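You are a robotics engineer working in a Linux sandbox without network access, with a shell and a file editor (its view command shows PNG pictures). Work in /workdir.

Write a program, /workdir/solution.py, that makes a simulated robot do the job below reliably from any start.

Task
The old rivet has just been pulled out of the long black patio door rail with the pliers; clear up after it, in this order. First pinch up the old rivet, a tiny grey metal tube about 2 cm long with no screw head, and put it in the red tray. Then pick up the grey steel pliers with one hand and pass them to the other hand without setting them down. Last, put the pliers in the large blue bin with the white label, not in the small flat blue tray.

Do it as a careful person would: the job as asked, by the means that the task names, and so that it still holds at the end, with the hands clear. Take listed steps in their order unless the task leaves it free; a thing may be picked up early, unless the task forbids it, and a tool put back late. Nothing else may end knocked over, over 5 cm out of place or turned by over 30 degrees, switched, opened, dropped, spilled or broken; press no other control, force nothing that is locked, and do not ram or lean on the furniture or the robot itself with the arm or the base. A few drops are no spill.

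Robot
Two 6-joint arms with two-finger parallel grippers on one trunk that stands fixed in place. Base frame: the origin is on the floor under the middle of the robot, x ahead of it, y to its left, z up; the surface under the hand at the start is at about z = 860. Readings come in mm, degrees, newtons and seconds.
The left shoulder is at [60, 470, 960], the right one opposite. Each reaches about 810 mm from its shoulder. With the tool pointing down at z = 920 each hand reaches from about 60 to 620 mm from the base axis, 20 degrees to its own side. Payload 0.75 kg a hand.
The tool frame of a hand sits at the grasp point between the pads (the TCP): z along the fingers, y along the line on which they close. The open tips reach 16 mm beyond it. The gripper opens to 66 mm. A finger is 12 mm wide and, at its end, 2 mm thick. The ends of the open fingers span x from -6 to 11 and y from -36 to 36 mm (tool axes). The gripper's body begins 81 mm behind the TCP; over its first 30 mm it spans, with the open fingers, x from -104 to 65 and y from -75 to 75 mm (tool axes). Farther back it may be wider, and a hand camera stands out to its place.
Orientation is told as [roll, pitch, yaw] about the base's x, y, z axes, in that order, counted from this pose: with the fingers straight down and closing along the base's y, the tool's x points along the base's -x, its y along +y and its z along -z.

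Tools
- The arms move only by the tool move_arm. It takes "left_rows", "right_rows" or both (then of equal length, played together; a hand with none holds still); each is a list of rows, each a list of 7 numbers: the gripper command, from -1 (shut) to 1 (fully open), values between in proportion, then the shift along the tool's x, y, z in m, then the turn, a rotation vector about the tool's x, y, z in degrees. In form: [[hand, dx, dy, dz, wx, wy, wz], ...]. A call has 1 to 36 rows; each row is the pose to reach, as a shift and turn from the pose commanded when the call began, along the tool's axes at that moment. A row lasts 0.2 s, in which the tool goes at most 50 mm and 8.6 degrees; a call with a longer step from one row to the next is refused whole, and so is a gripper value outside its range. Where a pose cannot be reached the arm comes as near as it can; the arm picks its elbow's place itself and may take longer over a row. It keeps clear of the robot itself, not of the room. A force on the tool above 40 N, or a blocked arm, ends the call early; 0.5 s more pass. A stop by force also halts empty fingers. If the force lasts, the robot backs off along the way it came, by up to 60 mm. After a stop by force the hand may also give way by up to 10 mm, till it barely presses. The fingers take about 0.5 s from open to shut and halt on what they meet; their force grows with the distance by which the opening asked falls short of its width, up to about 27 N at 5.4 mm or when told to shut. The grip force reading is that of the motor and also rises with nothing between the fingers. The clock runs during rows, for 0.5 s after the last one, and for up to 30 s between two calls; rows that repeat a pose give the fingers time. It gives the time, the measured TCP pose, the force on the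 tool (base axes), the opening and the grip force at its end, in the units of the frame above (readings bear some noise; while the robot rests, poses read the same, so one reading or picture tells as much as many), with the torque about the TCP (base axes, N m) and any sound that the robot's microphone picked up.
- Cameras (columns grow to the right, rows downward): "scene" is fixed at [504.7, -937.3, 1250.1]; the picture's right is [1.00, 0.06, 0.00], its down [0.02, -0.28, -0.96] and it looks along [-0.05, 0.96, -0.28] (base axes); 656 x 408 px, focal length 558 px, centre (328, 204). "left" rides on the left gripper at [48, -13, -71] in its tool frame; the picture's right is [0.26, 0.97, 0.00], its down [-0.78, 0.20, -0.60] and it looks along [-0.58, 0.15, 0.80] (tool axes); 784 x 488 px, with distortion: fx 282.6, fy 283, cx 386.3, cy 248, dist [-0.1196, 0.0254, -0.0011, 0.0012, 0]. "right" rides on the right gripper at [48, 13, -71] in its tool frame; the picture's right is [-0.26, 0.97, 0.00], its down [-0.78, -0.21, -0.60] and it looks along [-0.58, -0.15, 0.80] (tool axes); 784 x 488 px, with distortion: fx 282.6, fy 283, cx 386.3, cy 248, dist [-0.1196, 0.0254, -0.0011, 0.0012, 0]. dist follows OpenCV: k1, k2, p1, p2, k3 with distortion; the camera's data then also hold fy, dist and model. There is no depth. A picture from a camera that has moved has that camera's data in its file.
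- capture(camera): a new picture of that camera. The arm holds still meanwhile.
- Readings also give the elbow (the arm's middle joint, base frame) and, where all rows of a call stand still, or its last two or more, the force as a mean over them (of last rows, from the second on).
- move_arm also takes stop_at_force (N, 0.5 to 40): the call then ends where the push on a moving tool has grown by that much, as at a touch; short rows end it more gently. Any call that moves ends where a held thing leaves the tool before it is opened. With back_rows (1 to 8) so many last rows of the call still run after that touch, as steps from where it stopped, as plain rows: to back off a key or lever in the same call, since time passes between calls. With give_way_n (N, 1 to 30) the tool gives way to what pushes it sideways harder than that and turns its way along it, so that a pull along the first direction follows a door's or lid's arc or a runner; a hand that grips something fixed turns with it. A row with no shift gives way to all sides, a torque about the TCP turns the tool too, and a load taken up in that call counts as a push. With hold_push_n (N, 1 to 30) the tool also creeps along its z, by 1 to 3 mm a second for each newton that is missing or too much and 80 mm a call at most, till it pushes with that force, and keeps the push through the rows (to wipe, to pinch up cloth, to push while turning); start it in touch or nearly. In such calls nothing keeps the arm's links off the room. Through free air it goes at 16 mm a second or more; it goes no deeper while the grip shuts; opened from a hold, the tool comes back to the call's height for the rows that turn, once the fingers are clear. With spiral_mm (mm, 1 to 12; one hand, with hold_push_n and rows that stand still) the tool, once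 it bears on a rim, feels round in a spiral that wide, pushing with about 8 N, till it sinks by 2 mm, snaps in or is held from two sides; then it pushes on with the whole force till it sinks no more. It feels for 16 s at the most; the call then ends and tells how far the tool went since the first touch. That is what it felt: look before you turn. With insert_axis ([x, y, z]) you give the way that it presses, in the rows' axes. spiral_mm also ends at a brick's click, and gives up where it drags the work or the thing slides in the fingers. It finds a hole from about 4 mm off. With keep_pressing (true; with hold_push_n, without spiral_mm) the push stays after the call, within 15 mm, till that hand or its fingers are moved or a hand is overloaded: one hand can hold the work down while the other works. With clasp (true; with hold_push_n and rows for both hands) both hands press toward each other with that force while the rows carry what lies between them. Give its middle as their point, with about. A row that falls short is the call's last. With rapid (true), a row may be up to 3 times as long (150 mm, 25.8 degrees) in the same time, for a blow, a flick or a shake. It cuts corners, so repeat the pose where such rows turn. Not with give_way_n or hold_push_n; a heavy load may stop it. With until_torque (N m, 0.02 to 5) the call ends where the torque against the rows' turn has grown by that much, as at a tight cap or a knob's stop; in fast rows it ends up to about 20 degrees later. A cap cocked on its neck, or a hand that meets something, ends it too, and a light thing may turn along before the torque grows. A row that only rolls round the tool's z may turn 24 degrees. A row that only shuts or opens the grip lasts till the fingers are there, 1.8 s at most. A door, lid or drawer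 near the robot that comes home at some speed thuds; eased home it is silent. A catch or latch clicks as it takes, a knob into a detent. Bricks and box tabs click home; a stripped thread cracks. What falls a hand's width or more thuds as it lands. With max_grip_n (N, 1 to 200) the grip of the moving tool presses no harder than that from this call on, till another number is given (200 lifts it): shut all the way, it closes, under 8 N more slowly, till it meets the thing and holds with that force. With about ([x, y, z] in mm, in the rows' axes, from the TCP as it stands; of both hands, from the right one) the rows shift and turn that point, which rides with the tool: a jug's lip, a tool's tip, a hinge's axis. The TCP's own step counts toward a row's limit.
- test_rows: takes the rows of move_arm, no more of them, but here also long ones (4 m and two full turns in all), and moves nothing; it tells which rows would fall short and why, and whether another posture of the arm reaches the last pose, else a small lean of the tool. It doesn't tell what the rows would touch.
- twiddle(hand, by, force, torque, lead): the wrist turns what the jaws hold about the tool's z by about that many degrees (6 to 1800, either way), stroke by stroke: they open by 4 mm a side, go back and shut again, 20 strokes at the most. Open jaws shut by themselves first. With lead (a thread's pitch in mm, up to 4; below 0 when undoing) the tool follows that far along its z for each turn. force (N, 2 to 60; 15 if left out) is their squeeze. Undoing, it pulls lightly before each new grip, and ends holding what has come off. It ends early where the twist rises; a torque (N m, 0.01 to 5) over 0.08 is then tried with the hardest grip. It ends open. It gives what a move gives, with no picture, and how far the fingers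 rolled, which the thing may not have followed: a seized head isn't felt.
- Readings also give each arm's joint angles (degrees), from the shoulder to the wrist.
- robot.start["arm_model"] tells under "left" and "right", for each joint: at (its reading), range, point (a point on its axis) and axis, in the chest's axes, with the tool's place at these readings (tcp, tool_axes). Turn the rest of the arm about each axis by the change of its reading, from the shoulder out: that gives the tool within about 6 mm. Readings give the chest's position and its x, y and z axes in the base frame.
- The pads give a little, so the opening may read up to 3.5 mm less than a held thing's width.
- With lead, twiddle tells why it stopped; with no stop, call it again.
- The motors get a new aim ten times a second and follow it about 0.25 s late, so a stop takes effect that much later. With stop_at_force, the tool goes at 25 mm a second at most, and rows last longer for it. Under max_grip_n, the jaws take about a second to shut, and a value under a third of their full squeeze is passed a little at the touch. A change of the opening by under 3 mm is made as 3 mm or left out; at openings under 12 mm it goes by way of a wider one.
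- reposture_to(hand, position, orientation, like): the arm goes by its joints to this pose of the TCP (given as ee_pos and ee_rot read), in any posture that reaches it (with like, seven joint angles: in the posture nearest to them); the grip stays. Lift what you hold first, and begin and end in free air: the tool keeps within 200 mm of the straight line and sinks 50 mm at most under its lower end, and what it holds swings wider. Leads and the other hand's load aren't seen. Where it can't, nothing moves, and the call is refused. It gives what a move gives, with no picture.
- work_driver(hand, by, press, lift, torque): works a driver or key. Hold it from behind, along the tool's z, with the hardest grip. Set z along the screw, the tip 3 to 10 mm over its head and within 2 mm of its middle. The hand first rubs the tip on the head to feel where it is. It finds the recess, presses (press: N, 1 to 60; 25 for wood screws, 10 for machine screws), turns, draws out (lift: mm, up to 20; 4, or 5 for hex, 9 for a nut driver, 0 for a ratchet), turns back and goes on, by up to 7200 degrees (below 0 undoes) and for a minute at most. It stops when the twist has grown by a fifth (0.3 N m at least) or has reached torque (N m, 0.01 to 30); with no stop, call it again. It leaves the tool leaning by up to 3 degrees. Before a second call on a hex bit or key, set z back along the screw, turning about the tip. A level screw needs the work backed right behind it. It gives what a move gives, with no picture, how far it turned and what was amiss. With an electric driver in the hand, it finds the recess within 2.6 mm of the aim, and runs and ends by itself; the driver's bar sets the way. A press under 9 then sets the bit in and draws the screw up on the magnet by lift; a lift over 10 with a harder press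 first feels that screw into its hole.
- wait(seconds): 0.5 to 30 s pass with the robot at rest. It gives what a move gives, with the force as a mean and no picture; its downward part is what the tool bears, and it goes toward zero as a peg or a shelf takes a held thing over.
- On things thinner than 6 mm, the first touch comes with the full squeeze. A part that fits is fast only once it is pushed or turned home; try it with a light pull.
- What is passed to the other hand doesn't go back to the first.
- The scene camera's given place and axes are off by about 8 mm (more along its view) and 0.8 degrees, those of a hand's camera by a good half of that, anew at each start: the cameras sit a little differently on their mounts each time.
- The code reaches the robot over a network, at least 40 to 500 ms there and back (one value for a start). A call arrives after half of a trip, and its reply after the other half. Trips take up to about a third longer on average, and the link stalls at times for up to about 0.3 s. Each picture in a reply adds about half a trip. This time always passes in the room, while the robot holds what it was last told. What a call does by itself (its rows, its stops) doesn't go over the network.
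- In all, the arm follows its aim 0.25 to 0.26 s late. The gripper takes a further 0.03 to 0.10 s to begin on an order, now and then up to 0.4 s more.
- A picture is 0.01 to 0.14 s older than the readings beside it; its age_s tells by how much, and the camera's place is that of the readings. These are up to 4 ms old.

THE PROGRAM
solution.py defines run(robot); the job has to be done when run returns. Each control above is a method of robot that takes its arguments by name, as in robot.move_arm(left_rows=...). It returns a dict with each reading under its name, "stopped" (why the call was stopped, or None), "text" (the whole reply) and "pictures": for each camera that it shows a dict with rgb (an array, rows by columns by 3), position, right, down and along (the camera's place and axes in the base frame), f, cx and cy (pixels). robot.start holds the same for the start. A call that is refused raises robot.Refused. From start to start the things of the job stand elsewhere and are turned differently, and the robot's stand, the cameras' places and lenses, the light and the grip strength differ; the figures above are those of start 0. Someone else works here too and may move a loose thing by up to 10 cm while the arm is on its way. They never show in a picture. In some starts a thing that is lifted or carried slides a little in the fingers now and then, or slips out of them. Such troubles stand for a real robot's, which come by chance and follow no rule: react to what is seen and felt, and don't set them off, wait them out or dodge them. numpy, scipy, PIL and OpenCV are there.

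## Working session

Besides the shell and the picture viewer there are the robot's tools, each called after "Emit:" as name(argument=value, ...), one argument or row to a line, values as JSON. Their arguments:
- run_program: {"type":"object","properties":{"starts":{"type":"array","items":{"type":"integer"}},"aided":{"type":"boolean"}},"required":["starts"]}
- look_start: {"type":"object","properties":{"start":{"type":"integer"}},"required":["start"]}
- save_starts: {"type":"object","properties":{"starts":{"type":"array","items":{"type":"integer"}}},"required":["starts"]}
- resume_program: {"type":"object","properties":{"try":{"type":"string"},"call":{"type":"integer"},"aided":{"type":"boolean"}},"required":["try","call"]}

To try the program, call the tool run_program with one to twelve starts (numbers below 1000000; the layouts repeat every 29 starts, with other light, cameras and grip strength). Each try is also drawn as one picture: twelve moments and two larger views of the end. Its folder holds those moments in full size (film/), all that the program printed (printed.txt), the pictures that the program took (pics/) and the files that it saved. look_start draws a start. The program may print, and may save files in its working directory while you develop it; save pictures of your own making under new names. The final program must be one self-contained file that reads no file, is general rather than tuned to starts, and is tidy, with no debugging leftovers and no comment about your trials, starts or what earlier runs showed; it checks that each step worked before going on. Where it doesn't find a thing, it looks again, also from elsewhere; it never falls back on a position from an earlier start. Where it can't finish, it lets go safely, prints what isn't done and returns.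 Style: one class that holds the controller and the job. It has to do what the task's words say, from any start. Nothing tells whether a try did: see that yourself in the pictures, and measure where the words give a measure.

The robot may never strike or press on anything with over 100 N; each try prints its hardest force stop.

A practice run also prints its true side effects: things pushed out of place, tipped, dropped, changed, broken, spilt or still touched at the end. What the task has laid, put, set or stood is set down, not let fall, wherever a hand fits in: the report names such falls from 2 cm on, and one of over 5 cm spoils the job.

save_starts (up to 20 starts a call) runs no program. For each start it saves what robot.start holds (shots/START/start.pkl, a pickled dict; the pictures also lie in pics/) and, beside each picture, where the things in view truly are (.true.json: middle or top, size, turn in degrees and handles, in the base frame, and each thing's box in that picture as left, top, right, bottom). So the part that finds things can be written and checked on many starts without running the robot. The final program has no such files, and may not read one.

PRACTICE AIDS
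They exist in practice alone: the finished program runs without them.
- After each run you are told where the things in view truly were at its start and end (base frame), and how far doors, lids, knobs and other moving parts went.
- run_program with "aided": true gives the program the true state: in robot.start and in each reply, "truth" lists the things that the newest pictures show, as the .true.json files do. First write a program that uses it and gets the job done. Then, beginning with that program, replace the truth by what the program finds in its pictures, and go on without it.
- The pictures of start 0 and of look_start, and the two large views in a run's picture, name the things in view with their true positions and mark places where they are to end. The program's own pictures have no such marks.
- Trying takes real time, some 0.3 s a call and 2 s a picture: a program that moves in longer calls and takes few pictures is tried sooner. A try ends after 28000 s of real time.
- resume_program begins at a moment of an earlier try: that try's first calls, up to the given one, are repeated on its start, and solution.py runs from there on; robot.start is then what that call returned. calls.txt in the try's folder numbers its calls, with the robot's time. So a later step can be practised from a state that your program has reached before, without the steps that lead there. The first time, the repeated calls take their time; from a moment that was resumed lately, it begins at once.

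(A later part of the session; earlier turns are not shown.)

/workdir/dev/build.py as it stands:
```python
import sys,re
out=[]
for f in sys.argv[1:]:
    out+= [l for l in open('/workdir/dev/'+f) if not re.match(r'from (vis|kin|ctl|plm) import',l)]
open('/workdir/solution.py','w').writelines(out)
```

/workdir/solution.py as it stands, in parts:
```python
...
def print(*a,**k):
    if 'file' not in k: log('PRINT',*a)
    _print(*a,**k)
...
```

View /workdir/runs/022_start8/film.png

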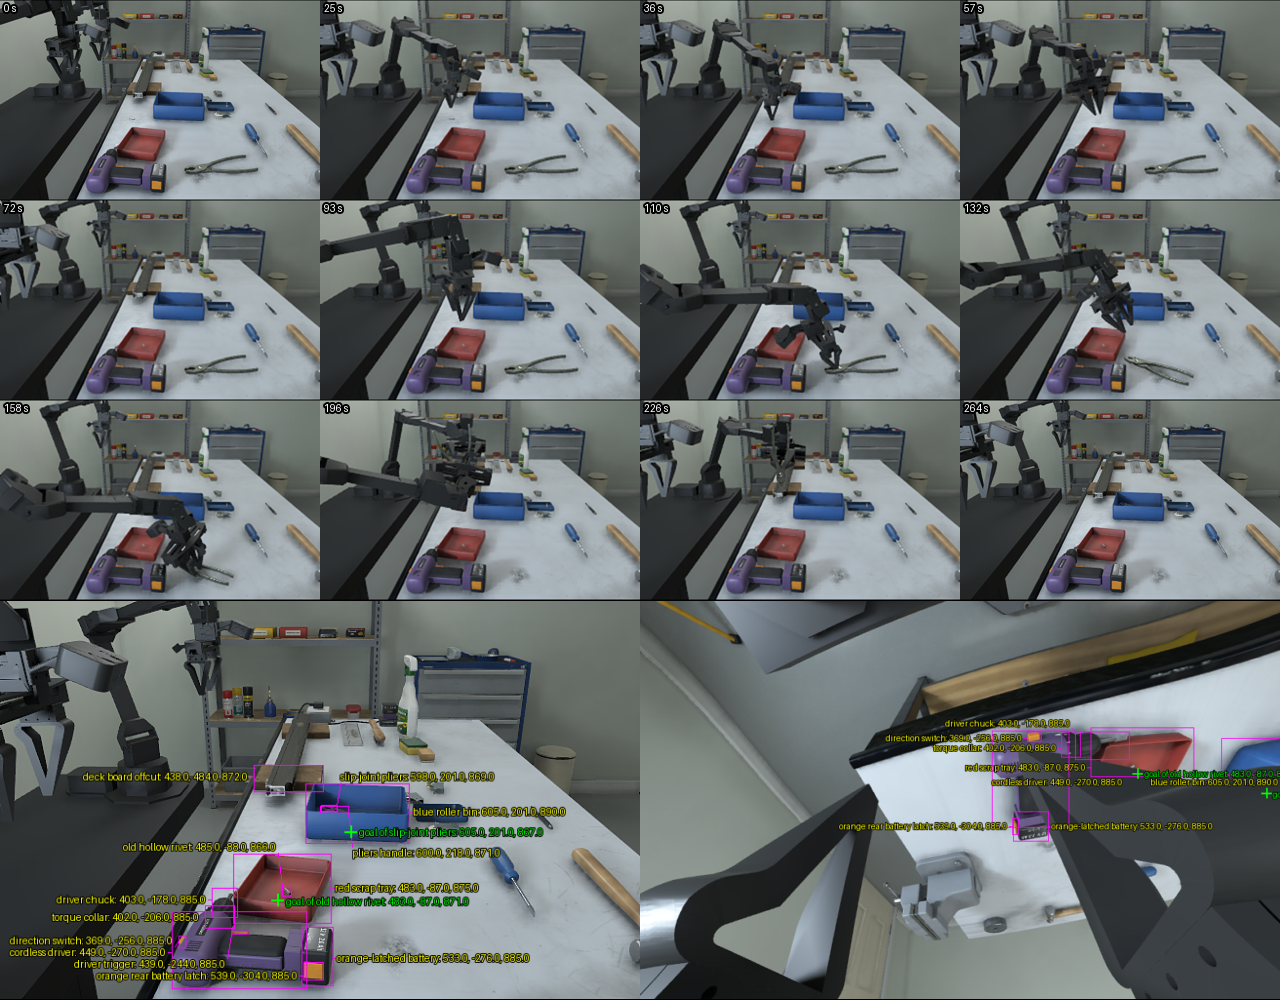

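```bash
cd /workdir/src && sed -n '196,440p' see.py; cat build.py fault.py
```

```text
    points, ahead, sides = np.concatenate(points), np.concatenate(ahead), np.array(sides)

    def outline(camera):
        pixels = to_pixels(lens, carry(inv(camera), points))
        way = unit(to_pixels(lens, carry(inv(camera), ahead)) - pixels)
        return pixels, way[..., ::-1] * [-1, 1] * sides[:, None]

    def mounted(six):
        return shift(*six[:3]) @ mount @ spin(*six[3:])

    dark = -cv2.GaussianBlur(picture['rgb'].mean(2).astype(np.float32), (0, 0), 0.8)
    trial = grid(x=np.arange(-13, 14), y=np.arange(-13, 14), z=np.arange(-16, 17, 2))
    pixels, normals = outline(shift(trial.x, trial.y, trial.z) @ mount)
    root = np.sqrt(-dark)
    best = np.clip(sample(root, pixels + 3 * normals) - sample(root, pixels - 3 * normals), -2, 3).sum(1).argmax()
    six = np.array([trial.x[best], trial.y[best], trial.z[best], 0, 0, 0])
    for reach in (7, 4, 2):
        edges, drop = strongest_edges(dark, *outline(mounted(six)), reach)

        def misfit(six):
            pixels, normals = outline(mounted(six))
            return np.r_[((edges - pixels) * normals).sum(1) * (drop > 8) / 0.3, six / [4, 4, 5, 0.45, 0.45, 0.45]]

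        fit = least_squares(misfit, six, loss='cauchy')
        six = fit.x
    return mounted(six), ((drop > 8) & (np.abs(fit.fun[:-6]) < 2)).reshape(2, -1).mean(1).min()


def cells_of(plane, half, step):
    ticks = np.arange(-(half // step), half // step + 1) * step
    return carry(plane, vector(ticks[None], ticks[:, None], 0))


def flatten(view, image, plane, half, step):
    """An image as it lies on a plane, seen square on, and where the picture shows that plane."""
    pixels, seen = project(view, cells_of(plane, half, step))
    return cv2.remap(image, pixels.astype(np.float32), None, cv2.INTER_LINEAR), seen


def edge_ways(image, faint):
    """The edges of an image as complex numbers that tell their direction, whichever side is the brighter."""
    rows, columns = np.gradient(image.astype(np.float32))
    return (columns + 1j * rows) ** 2 / (columns ** 2 + rows ** 2 + faint ** 2)


def match_shape(evidence, step, polygons, band, yaws, radius=np.inf, count=1):
    """The best places for a shape on a map of edge_ways, or on one that is 1 where it fits, -1 where not and 0 where unknown."""
    half = int((max(norm(p, axis=1).max() for p in polygons) + band) / step) + 2
    scores = []
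    for yaw in yaws:
        inside = np.zeros((2 * half + 1,) * 2, np.uint8)
        for polygon in polygons:
            turned = polygon @ spin(z=yaw)[:2, :2].T / step + half
            cv2.fillPoly(inside, [np.round(turned * 16).astype(np.int32)], 1, shift=4)
        around = cv2.dilate(inside, disc(round(band / step))) - inside
        stencil = inside / inside.sum() - around / around.sum()
        if np.iscomplexobj(evidence):
            stencil = edge_ways(cv2.GaussianBlur(inside * 1.0, (0, 0), 0.5), 0.3)
        scores.append(correlate(evidence, stencil / np.abs(stencil).sum(), 'same', 'fft').real)
    ticks = (np.arange(len(evidence)) - len(evidence) // 2) * step
    x, y = np.meshgrid(ticks, ticks)
    best, turn = np.where(np.hypot(x, y) <= radius, np.max(scores, 0), -1), np.argmax(scores, 0)
    found = []
    for _ in range(count):
        at = np.unravel_index(best.argmax(), best.shape)
        found.append((float(best[at]), shift(x[at], y[at]) @ spin(z=yaws[turn[at]])))
        best[np.hypot(x - x[at], y - y[at]) < half * step] = -1
    return found


def fit_outline(view, image, outline, frame, hinge, doubt, reaches, rising=0.0):
    """Move a model until its silhouette lies on the edges of an image.

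    doubt tells how far the frame may be off in height and in tilt about the point under the hand.
    """
    pivot = shift(*carry(inv(frame), place_of(view.tool))[:2])
    spread = np.array([40, 40, doubt[0], doubt[1], doubt[1], 8, 6])
    change = np.zeros(7)

    def moved(change):
        return frame @ pivot @ nudge(change) @ inv(pivot)

    for reach in reaches:
        now, opened = moved(change), change[6]
        points, ways, out, opening = outline(hinge + opened, inv(now) @ view.camera)
        pixels, shown = project(view, carry(now, points))
        ahead = project(view, carry(now, points + 0.1 * ways))[0] - pixels
        normals = unit(ahead)[:, ::-1] * [1, -1]
        normals *= np.sign(((project(view, carry(now, points + 0.1 * unit(out)))[0] - pixels) * normals).sum(1))[:, None]
        edges, drop = strongest_edges(image, pixels, normals, reach, rising)
        good = shown & (drop > 0.12) & (sample(view.hidden, edges + 2 * normals) < 0.5)
        slack = np.hypot(1, 0.4 * view.lens.focal[0] / norm(points - place_of(inv(now) @ view.camera), axis=1))

        def misfit(change):
            seen = carry(inv(view.camera) @ moved(change), points + (change[6] - opened) * opening)
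            return ((edges - to_pixels(view.lens, seen)) * normals).sum(1) / slack

        for _ in range(4):
            gaps = misfit(change)
            slopes = np.column_stack([(misfit(change + step) - gaps) / 0.01 for step in 0.01 * np.eye(7)])
            weights = good / (1 + (3 * gaps / reach) ** 2) / max(reach, 2) ** 2
            change -= np.linalg.solve(slopes.T @ (weights[:, None] * slopes) + np.diag(spread ** -2.0),
                                      slopes.T @ (weights * gaps) + change / spread ** 2)
    close = good & (np.abs(misfit(change)) < 1.3)
    return Rec(pose=moved(change), hinge=hinge + change[6], shown=shown.mean(), fit=close.sum() / max(shown.sum(), 1),
               gain=norm(ahead, axis=1) @ (2 * close - shown))


def find_box(view, kind, plane, radius, doubt, known, least=0.28):
    """The tray or the bin within a radius of a plane's origin, or None unless the least share of its outline is seen.

    A corner alone fits either way round, so the known pose is preferred.
    """
    size, step, image = BOXES[kind], 4.0, view.solid[kind]
    (low, low_seen), (high, high_seen) = (flatten(view, image, plane @ shift(z=z), radius + 150, step) for z in (4, size[2]))
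    evidence = np.where(low_seen & (low < 0.5) | high_seen & (high < 0.5), -1, 1.0 * high_seen)
    starts = [] if known is None else [(levelled(known), 1.1)]
    for yaws in np.arange(0, 180, 5).reshape(2, -1):
        score, spot = match_shape(evidence, step, rectangle(size), 20, yaws, radius)[0]
        starts += [(plane @ spot @ shift(x, y), 1) for x, y in ((0, 0), (12, 0), (-12, 0), (0, 12), (0, -12)) if score > 0.2]
    fits = [(fit_outline(view, image, partial(box_outline, size), start, 0, doubt, (20, 12, 8, 4, 2)), bias) for start, bias in starts]
    box, _ = max(fits, key=lambda pair: pair[0].gain * pair[1], default=(None, 0))
    return box if box and box.fit > 0.65 and box.fit * box.shown > least else None


def pliers_guesses(evidence, step, plane, radius, turn, hinges):
    """Rough poses of the pliers on a map of a plane, one for each opening of the hinge, the likeliest first."""
    guesses = []
    for hinge in hinges:
        polygons = [polygon - [PLIERS_MIDDLE, 0] for polygon in pliers_polygons(hinge)]
        score, spot = match_shape(evidence, step, polygons, 8, np.arange(-turn, turn + 1, 5), radius)[0]
        guesses.append(Rec(score=score, hinge=hinge, pose=plane @ spot @ shift(-PLIERS_MIDDLE)))
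    return sorted(guesses, key=lambda guess: -guess.score)


def pliers_by_colour(view, frames, radius, turn=180, hinges=(2, 11, 22), doubt=(4, 2.5)):
    """The pliers within a radius and a turn of one of the frames where they may lie, found by their colour, or None."""
    guesses, fits, step = [], [], 2.0
    for frame in frames:
        plane = frame @ shift(PLIERS_MIDDLE)
        steel, seen = flatten(view, view.steel, plane, radius + 120, step)
        guesses += pliers_guesses((2 * np.clip(steel, 0, 1) - 1) * seen, step, plane, radius, turn, hinges)
    for guess in sorted(guesses, key=lambda guess: -guess.score)[:3]:
        if guess.score > 0.12:
            scale = 150 / max(norm(place_of(guess.pose) - place_of(view.camera)), 100)
            reaches = (max(10 * scale, 4), max(6 * scale, 3), 3, 2, 2)
            fits.append(fit_outline(view, view.steel, pliers_outline, guess.pose, guess.hinge, doubt, reaches))
    return max((fit for fit in fits if fit.fit > 0.55 and fit.shown > 0.35), key=lambda fit: fit.gain, default=None)


def pliers_by_edges(view, frames, radius, turn, hinges, doubt):
    """The same by the edges of their near face: in the air the walls have their colour, and in the bin they mirror its blue."""
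    fits, step = [], 2.0
    for frame in frames:
        plane = frame @ shift(PLIERS_MIDDLE)
        light, seen = flatten(view, view.light, plane @ shift(z=PLIERS_THICKNESS / 2), radius + 120, step)
        edges = edge_ways(light, 0.04) * cv2.erode(seen.astype(np.uint8), disc(1))
        for guess in pliers_guesses(edges, step, plane, radius, turn, hinges)[:2]:
            fits.append(fit_outline(view, 3 * view.light, partial(pliers_outline, face=True), guess.pose, guess.hinge, doubt,
                                    (8, 6, 4, 3, 2, 2), rising=0.5))
    return max((fit for fit in fits if fit.fit > 0.55 and fit.shown > 0.4), key=lambda fit: fit.gain, default=None)


def follow_pliers(view, pliers, radius):
    """A better pose for pliers in the air whose pose is roughly known; the known one if the view shows none."""
    trial = grid(depth=(-radius / 2, 0, radius / 2), droop=(-6, 0, 6))
    frames = pliers.pose @ shift(PLIERS_MIDDLE, 0, trial.depth) @ spin(y=trial.droop) @ shift(-PLIERS_MIDDLE)
    found = pliers_by_edges(view, frames, radius, 5, (pliers.hinge,), (radius / 3, 4))
    return found if found and found.fit > 0.62 else pliers


def foreign_area(view, box, kind):
    """How many square mm of the floor of the tray or the bin are seen to lack its colour."""
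    colour, seen = flatten(peer_into(view, box, kind), getattr(view, kind), box @ shift(z=BOX_WALL + 3), 100, 1.0)
    y, x = np.abs(np.indices(colour.shape) - len(colour) // 2)
    floor = (x < BOXES[kind][0] / 2) & (y < BOXES[kind][1] / 2) & (cv2.erode(seen.astype(np.uint8), disc(2)) > 0)
    return (floor & (colour < 0.5)).sum()


def fine_edges(view, plane, half, step):
    """How sharp the edges on a plane are, with soft shadows left out, and where the picture shows bare bench there."""
    (light, seen), (things, _) = (flatten(view, image, plane, half, step) for image in (view.light, view.things))
    narrow, wide = 0.33 / step, (1 + 0.8 * pixel_size(view, plane)) / step
    things = cv2.morphologyEx((things > 0.5).astype(np.uint8), cv2.MORPH_OPEN, disc(round(3 / step)))
    seen = (seen & (cv2.dilate(things, disc(round(1.3 * wide))) == 0)).astype(np.float32)
    sharp, soft = (cv2.GaussianBlur(light * seen, (0, 0), blur) / (cv2.GaussianBlur(seen, (0, 0), blur) + 1e-6) for blur in (narrow, wide))
    seen = cv2.erode(seen, disc(round(1 / step))) > 0
    return np.hypot(*np.gradient(sharp - soft)) * wide * seen, seen


def find_rivet(view, plane, radius, least):
    """The likeliest small bar with at least a given score on the bare bench near a plane's origin: the ground under it, or None."""
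    plane = plane @ shift(z=RIVET_SIZE[1] / 2)
    slope, seen = fine_edges(view, plane, radius + 25, 1.0)
    slope = cv2.morphologyEx(slope, cv2.MORPH_CLOSE, disc(2))
    evidence = (2 * np.clip(slope / (0.015 + 6 * np.median(slope[seen] if seen.any() else 1)), 0, 1) - 1) * seen
    spots = match_shape(evidence, 1.0, rectangle(RIVET_SIZE + 1.5), 6, np.arange(0, 180, 10), radius, 12)
    bars = [(score, measure_rivet(view, plane @ spot)) for score, spot in spots if score > least]
    _, rivet = min(((bar.flaws - score / 2, bar.pose) for score, bar in bars if bar), key=lambda pair: pair[0], default=(0, None))
    return None if rivet is None else rivet @ shift(z=-RIVET_SIZE[1] / 2)


def measure_rivet(view, frame):
    """Centre and turn a frame on the sharp edges of a small bar; None unless it is bright, stands alone and has the rivet's size."""
    step, half = 0.33, 26
    for _ in range(4):
        slope, seen = fine_edges(view, frame, half, step)
        y, x = (np.indices(slope.shape) - len(slope) // 2) * step
        window = seen & (np.abs(x) < 16) & (np.abs(y) < 6.5)
        if window.sum() < 2000:
            return None
        slope /= np.percentile(slope[window], 95) + 1e-6
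        weight = np.clip(slope - 0.4, 0, 0.3) * window
        points = np.column_stack([x[weight > 0], y[weight > 0]])
        if len(points) < 20:
            return None
        moments = np.cov(points.T, aweights=weight[weight > 0])
        turn = spin(z=np.degrees(np.arctan2(2 * moments[0, 1], moments[0, 0] - moments[1, 1])) / 2)
        along, across = (points @ turn[:2, :2]).T
        low, high = np.column_stack([np.percentile(along, (1, 99)), np.percentile(across, (3, 97))])
        frame = frame @ turn @ shift(*(low + high) / 2)
    blur = 3 * pixel_size(view, frame)
    length, width = high - low - blur
    ends = max((slope[(side * x > 14 + blur) & (np.abs(x) < 24) & (np.abs(y) < 5)] > 0.4).mean() for side in (-1, 1))
    sides = sorted((slope[(side * y > 6 + blur) & (np.abs(y) < 14) & (np.abs(x) < 18)] > 0.4).mean() for side in (-1, 1))
    light = flatten(view, view.light, frame, half, step)[0]
    core = np.percentile(light[(np.abs(x) < 9) & (np.abs(y) < 2)], 90)
    strips = [seen & (np.abs(x) < 9) & (np.abs(side * y - 4 - blur / 3) < 0.5) for side in (-1, 1)]
    flanks = [light[strip].mean() for strip in strips if strip.any()] or [np.inf]
    bright = max(flanks) < min(min(flanks) + 0.6, 0.2 + (core + min(flanks)) / 2, core + 0.12)
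    if bright and ends < 0.08 and sides[0] < 0.03 and sides[1] < 0.3 and 18.5 < length < 27.5 and 1.4 < width < 7.5:
        return Rec(pose=frame, flaws=ends + sides[1] + abs(length - RIVET_SIZE[0]) / 30)
    return None
import sys,re
out=[]
for f in sys.argv[1:]:
    out+= [l for l in open('/workdir/src/'+f) if not re.match(r'from (geo|see|ctl|plan) import',l)]
open('/workdir/solution.py','w').writelines(out)
FAULT='meet'
ARM=dict(on=False,n=1)
_send=Job.send
def drop(self,hand):
    ARM['n']-=1; log('FAULT at',self.tip(hand)); load,hand.load=hand.load,None
    hand.opening=self.width(hand)+16; _send(self,hand,[hand.aim]*4)
    hand.opening=0; hand.load=load; _send(self,hand,[hand.aim]*4)
def send(self,hand,aims,**o):
    k=hand.load and (('rivet' if hand.load.kind=='rivet' else 'taker' if hand.load.passed else 'giver'))
    g=self.other(hand)
    if FAULT=='meet' and ARM['n'] and g.load and g.load.kind=='pliers' and not hand.load: drop(self,g)
    if k==FAULT and ARM['n'] and len(aims)>6 and not o and norm((place_of(aims[-1])-place_of(aims[0]))[:2])>60:
        rng=np.random.default_rng(int(abs(self.robot.start['left_ee_pos'][1]*10+self.robot.start['right_ee_pos'][0]*1000)))
        cut=max(int(rng.uniform(0.1,0.9)*len(aims)),1); _send(self,hand,aims[:cut]); drop(self,hand)
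        return _send(self,hand,aims[cut:])
    return _send(self,hand,aims,**o)
Job.send=send
```

```bash
cd /workdir/src && awk 'length>130{print FILENAME":"FNR": "length}' geo.py see.py plan.py ctl.py | tr '\n' ' '; echo; awk 'length>120' geo.py see.py plan.py ctl.py | wc -l; python3 build.py geo.py see.py plan.py ctl.py; python3 - <<'EOF'
import ast,re,collections
src=open('/workdir/solution.py').read(); t=ast.parse(src)
names=collections.Counter(re.findall(r'[A-Za-z_]\w*',src))
defs=[n.name for n in ast.walk(t) if isinstance(n,(ast.FunctionDef,ast.ClassDef))]+[x.id for n in t.body if isinstance(n,ast.Assign) for y in n.targets for x in ast.walk(y) if isinstance(x,ast.Name)]+[a.asname or a.name for n in t.body if isinstance(n,(ast.Import,ast.ImportFrom)) for a in n.names]
print('once:',[d for d in defs if names[d]<2])
for f in ast.walk(t):
    if isinstance(f,ast.FunctionDef):
        st={n.id for n in ast.walk(f) if isinstance(n,ast.Name) and isinstance(n.ctx,ast.Store)}|{a.arg for a in f.args.args}
        ld={n.id for n in ast.walk(f) if isinstance(n,ast.Name) and isinstance(n.ctx,ast.Load)}
        top={n.name for n in t.body if isinstance(n,ast.FunctionDef)}
        if st-ld-{'_'} or st&top: print(f.name,'unused',st-ld-{'_'},'shadows',st&top)
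kw={k.arg for n in ast.walk(t) if isinstance(n,ast.Call) and getattr(n.func,'id','')in('Rec','grid') for k in n.keywords}
at={n.attr for n in ast.walk(t) if isinstance(n,ast.Attribute) and isinstance(n.ctx,ast.Load)}
print('fields unused',kw-at); print(len(src.split('\n')))
EOF
```

```text
see.py:168: 133 see.py:316: 135 see.py:381: 139 see.py:387: 132 see.py:399: 133 ctl.py:218: 135 ctl.py:229: 136 ctl.py:349: 141 ctl.py:355: 134 ctl.py:380: 143 ctl.py:398: 143 ctl.py:399: 135 ctl.py:402: 137 ctl.py:407: 139 ctl.py:525: 131 ctl.py:574: 131 
66
once: ['__init__']
match_shape unused set() shadows {'turned'}
joints_for unused {'self'} shadows set()
room unused {'self'} shadows set()
load_parts unused {'self'} shadows set()
level unused {'self'} shadows set()
fields unused {None, 'tray', 'bin', 'fall'}
1375
```

```bash
cd /workdir/src && awk 'length>130{print FILENAME":"FNR": "$0}' geo.py see.py plan.py ctl.py
```

```text
see.py:168:     view.clutter = cv2.morphologyEx((((shade < 0.45) | (vivid > 0.25)) & (boxes < 0.3)).astype(np.float32), cv2.MORPH_CLOSE, disc(4))
see.py:316:     fits = [(fit_outline(view, image, partial(box_outline, size), start, 0, doubt, (20, 12, 8, 4, 2)), bias) for start, bias in starts]
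see.py:381:     sharp, soft = (cv2.GaussianBlur(light * seen, (0, 0), blur) / (cv2.GaussianBlur(seen, (0, 0), blur) + 1e-6) for blur in (narrow, wide))
see.py:387:     """The likeliest small bar with at least a given score on the bare bench near a plane's origin: the ground under it, or None."""
see.py:399:     """Centre and turn a frame on the sharp edges of a small bar; None unless it is bright, stands alone and has the rivet's size."""
ctl.py:218:         """Update the places of the tray and the bin; returns the kinds that the view shows. Less will do of the one below the hand."""
ctl.py:229:         (low, low_seen), (high, high_seen) = (flatten(view, view.clutter, WORK_AREA @ shift(z=z), MAP_HALF, MAP_STEP) for z in (10, 35))
ctl.py:349:             cost = ((trial.roll / (12 if any(sides) else 3)) ** 2 + (trial.pitch / 25) ** 2 + ((trial.x - xs[0]) / 25) ** 2 + trial.yaw / 300
ctl.py:355:             square = lines[best] @ shift(z=-PLIERS_THICKNESS / 2) @ on_ground(leaning(trial.yaw[best], trial.pitch[best], 0), opening)
ctl.py:380:         lying = diagonals()[trial.way.astype(int)] @ shift(PLIERS_BALANCE) @ spin(y=-trial.slope) @ spin(x=trial.roll) @ shift(-PLIERS_BALANCE)
ctl.py:398:         trial = grid(x=(400, 440, 480), y=(-90, -30, 30), z=(180, 220, 260), yaw=range(-30, 31, 15), tip=range(-20, 31, 10), turn=(-20, 0, 20))
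ctl.py:399:         frames = (shift(trial.x, side * trial.y, BENCH_Z + trial.z) @ spin(z=trial.yaw) @ spin(x=side * trial.tip) @ spin(y=trial.turn)
ctl.py:402:         cost = (trial.yaw / 40) ** 2 + (trial.turn / 20) ** 2 + ((trial.tip - 5) / 15) ** 2 + trial.z / 100 + ((trial.y + 30) / 100) ** 2
ctl.py:407:             cost += lack(self.room(hand, tools), 30, 8) + lack(joints[:, 4], 30, 8) + (joints[:, 3] / 150) ** 2 + (joints[:, 5] / 200) ** 2
ctl.py:525:         """The pliers as a view shows them: on the bench, or once they have been carried, in the bin or propped up on something."""
ctl.py:574:             pliers = pliers_by_colour(self.look(hand), [pliers.pose], tolerance, 15, (pliers.hinge,), (8, 6) if propped else doubt)
```

```bash
cd /workdir/src && for f in geo see plan ctl; do cp $f.py ${f}_v7.py; done; awk 'length>120{sub(/^ +/,""); print FILENAME":"FNR": "$0}' geo.py see.py plan.py ctl.py | sed 's/\.py//'
```

```text
geo:69: return points @ np.swapaxes(frame[..., :3, :3], -1, -2) + (place_of(frame) if frame.ndim == 2 else place_of(frame)[:, None])
geo:113: return pose(tool, chain.shoulder + chain.upper * upper[..., 2] + chain.fore * fore[..., 2] + chain.hand * tool[..., 2])
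see:10: ((18, -37), (23, -42.5), (26, -46.5), (27, -51), (25.5, -55), (20, -66), (-26, -66), (-26.6, -52))])]
see:18: [(-33.2, -5), (-54, -12.4), (-74.1, -16.4), (-94, -19.1), (-114, -20.4), (-133.9, -20), (-152.9, -18.3)],
see:25: PLIERS_BLOCKS = [np.array(list(product(x, (-y, y), (-9, 9)))) for x, y in (((20, 44), 11), ((-30, 25), 16), ((-160, -30), 24))]
see:62: """The silhouette of the pliers, or the rim of their near face, and how its points move as the hinge opens by a degree."""
see:89: return Rec(focal=np.array([picture['f'], picture.get('fy', picture['f'])]), centre=np.array([picture['cx'], picture['cy']]),
see:103: bent = np.stack([x * gain + 2 * p1 * x * y + p2 * (r + 2 * x * x), y * gain + p1 * (r + 2 * y * y) + 2 * p2 * x * y], -1)
see:144: The steel has an olive tint; on the tray and the bin it is what lacks their colour. The solid maps have such gaps filled.
see:168: view.clutter = cv2.morphologyEx((((shade < 0.45) | (vivid > 0.25)) & (boxes < 0.3)).astype(np.float32), cv2.MORPH_CLOSE, disc(4))
see:175: return Rec(**{**vars(view), 'hidden': np.maximum(view.hidden, 1 - cover(view.lens, view.camera, [carry(box, rim)]))})
see:179: """Along each normal, the place where the image falls most steeply, and by how much. A rise counts by the given share."""
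see:242: """The best places for a shape on a map of edge_ways, or on one that is 1 where it fits, -1 where not and 0 where unknown."""
see:284: normals *= np.sign(((project(view, carry(now, points + 0.1 * unit(out)))[0] - pixels) * normals).sum(1))[:, None]
see:310: (low, low_seen), (high, high_seen) = (flatten(view, image, plane @ shift(z=z), radius + 150, step) for z in (4, size[2]))
see:315: starts += [(plane @ spot @ shift(x, y), 1) for x, y in ((0, 0), (12, 0), (-12, 0), (0, 12), (0, -12)) if score > 0.2]
see:316: fits = [(fit_outline(view, image, partial(box_outline, size), start, 0, doubt, (20, 12, 8, 4, 2)), bias) for start, bias in starts]
see:347: """The same by the edges of their near face: in the air the walls have their colour, and in the bin they mirror its blue."""
see:354: fits.append(fit_outline(view, 3 * view.light, partial(pliers_outline, face=True), guess.pose, guess.hinge, doubt,
see:381: sharp, soft = (cv2.GaussianBlur(light * seen, (0, 0), blur) / (cv2.GaussianBlur(seen, (0, 0), blur) + 1e-6) for blur in (narrow, wide))
see:387: """The likeliest small bar with at least a given score on the bare bench near a plane's origin: the ground under it, or None."""
see:394: _, rivet = min(((bar.flaws - score / 2, bar.pose) for score, bar in bars if bar), key=lambda pair: pair[0], default=(0, None))
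see:399: """Centre and turn a frame on the sharp edges of a small bar; None unless it is bright, stands alone and has the rivet's size."""
see:420: sides = sorted((slope[(side * y > 6 + blur) & (np.abs(y) < 14) & (np.abs(x) < 18)] > 0.4).mean() for side in (-1, 1))
plan:27: ((7.7, 2.2, 17, 22.5, 27, 28), (-2.2, 2.2, -19, 22.5, -27, 28), (7.7, 0, 17, 5, 27, 7), (-2.2, 0, -19, 5, -27, 7))]
plan:29: blocks = [((-30, 30), (-75, 75), -81), ((-30, 30), (-75, 75), -130), ((35, 63), (-28, 28), -74), ((-104, 65), (-32, 32), -92),
plan:31: body = [along_edges([(x[i], y[j], z) for i, j in ((0, 0), (0, 1), (1, 1), (1, 0), (0, 0))], 16)[0] for x, y, z in blocks]
ctl:23: return Rec(name=name, chain=chain, side=np.sign(chain.shoulder[1]), aim=tool, opening=FULL_OPENING, load=None, exit=None,
ctl:54: return [carry(hand.load.pose, part) for part in PLIERS_BLOCKS] if hand.load and hand.load.kind == 'pliers' else []
ctl:157: """Bring the fingertips down at a pose, then lower the arm from its shoulder until they bear lightly on what is there."""
ctl:192: self.places[hand.load.kind] = self.tool(hand) @ hand.load.pose @ shift(PLIERS_MIDDLE * (hand.load.kind == 'pliers'))
ctl:218: """Update the places of the tray and the bin; returns the kinds that the view shows. Less will do of the one below the hand."""
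ctl:229: (low, low_seen), (high, high_seen) = (flatten(view, view.clutter, WORK_AREA @ shift(z=z), MAP_HALF, MAP_STEP) for z in (10, 35))
ctl:240: """Look at a place on the bench from above, past the fingertips. With the pliers in them, the clearest sight is sought."""
ctl:248: cost = (lack(self.room(hand, tools), 12, 10) + lack(lowest, BENCH_Z + TRAVEL_HEIGHT, 5) + ((trial.pitch - 5) / 20) ** 2
ctl:276: return kind in self.places and (np.abs(place_of(inv(self.places[kind]) @ frame)[:2]) < BOXES[kind][:2] / 2).all()
ctl:307: """The index and the cost of the best of some tool poses for a hand. Poses that were tried before count for less."""
ctl:315: cost = cost[short] + self.crowding(placed, within) + lack(placed[:, points[:, 2] < -70, 2].min(1), BENCH_Z + 35, 5)
ctl:349: cost = ((trial.roll / (12 if any(sides) else 3)) ** 2 + (trial.pitch / 25) ** 2 + ((trial.x - xs[0]) / 25) ** 2 + trial.yaw / 300
ctl:352: stowing = np.array([self.stowing(hand, held[None]).cost for held in inv(lines @ grasps)[trial.roll == 0]])
ctl:355: square = lines[best] @ shift(z=-PLIERS_THICKNESS / 2) @ on_ground(leaning(trial.yaw[best], trial.pitch[best], 0), opening)
ctl:356: options.append(Rec(final=kind == wanted, x=trial.x[best], side=trial.side[best], tool=grasps[best], held=inv(square),
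ctl:361: """The tool's pose after sliding and turning gripped pliers over free bench, so that their handles are easier to reach."""
ctl:369: cost += self.crowding(carry(tools, points)) + lack(self.room(hand, tools), min(self.room(hand, start), 0), 3)
ctl:371: cost += lack(620, apart(handles, pose(place=hand.chain.shoulder)), 25) + lack(apart(handles, pliers @ shift(-75)), 30, 10)
ctl:380: lying = diagonals()[trial.way.astype(int)] @ shift(PLIERS_BALANCE) @ spin(y=-trial.slope) @ spin(x=trial.roll) @ shift(-PLIERS_BALANCE)
ctl:395: """The giver's pose for the pass. The pliers hang head down between the hands, so that they can't topple in the pinch."""
ctl:398: trial = grid(x=(400, 440, 480), y=(-90, -30, 30), z=(180, 220, 260), yaw=range(-30, 31, 15), tip=range(-20, 31, 10), turn=(-20, 0, 20))
ctl:399: frames = (shift(trial.x, side * trial.y, BENCH_Z + trial.z) @ spin(z=trial.yaw) @ spin(x=side * trial.tip) @ spin(y=trial.turn)
ctl:402: cost = (trial.yaw / 40) ** 2 + (trial.turn / 20) ** 2 + ((trial.tip - 5) / 15) ** 2 + trial.z / 100 + ((trial.y + 30) / 100) ** 2
ctl:407: cost += lack(self.room(hand, tools), 30, 8) + lack(joints[:, 4], 30, 8) + (joints[:, 3] / 150) ** 2 + (joints[:, 5] / 200) ** 2
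ctl:423: """Carry a small load at the height of its goal, so that it can't fall far. False if something stands in that way."""
ctl:434: """Lower the load into a box in stages, looking at the box from each. A low carry goes straight to the last stage.
ctl:436: If it doesn't show from the last, the hand looks for it from farther back; a box found in its old place counts as seen.
ctl:474: """The ground under the rivet near a spot, or None. A mark that could not be pinched up in many tries doesn't count."""
ctl:481: if 'rivet' in self.carried and 'tray' in view.boxes and foreign_area(view, self.places['tray'], 'tray') > 30:
ctl:519: self.pinch_rivet(min(self.hands, key=lambda hand: self.rivet_grasp(hand, rivet).cost + self.rivet_drop(hand).cost), rivet)
ctl:525: """The pliers as a view shows them: on the bench, or once they have been carried, in the bin or propped up on something."""
ctl:530: found.append(pliers_by_edges(peer_into(view, self.places['bin'], 'bin'), floors, 50, 180, (0, 10, 22), (6, 6)))
ctl:533: return max((pliers for pliers in found if pliers and pliers.fit > 0.62), key=lambda pliers: pliers.gain, default=None)
ctl:536: """Where the pliers lie. If their shape can't be made out after they were left in the bin, steel in the bin will do."""
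ctl:557: """Go down on the pliers and grip them. Looks on the way correct the aim, or end the try if they have been moved.
ctl:574: pliers = pliers_by_colour(self.look(hand), [pliers.pose], tolerance, 15, (pliers.hinge,), (8, 6) if propped else doubt)
ctl:597: If they can't be seen or gripped, they are laid down for a new start; only after that is the way in tried unseen.
ctl:634: along = np.interp(self.width(hand), *BODY_TAPER) - place_of(inv(hand.load.pose) @ shift(*TIP) @ shift(z=-TAKE_DEPTH))[0]
ctl:696: for done, step in ((rivet_done, 'put the rivet in the red tray'), (self.receiver, 'pass the pliers to the other hand'),
```

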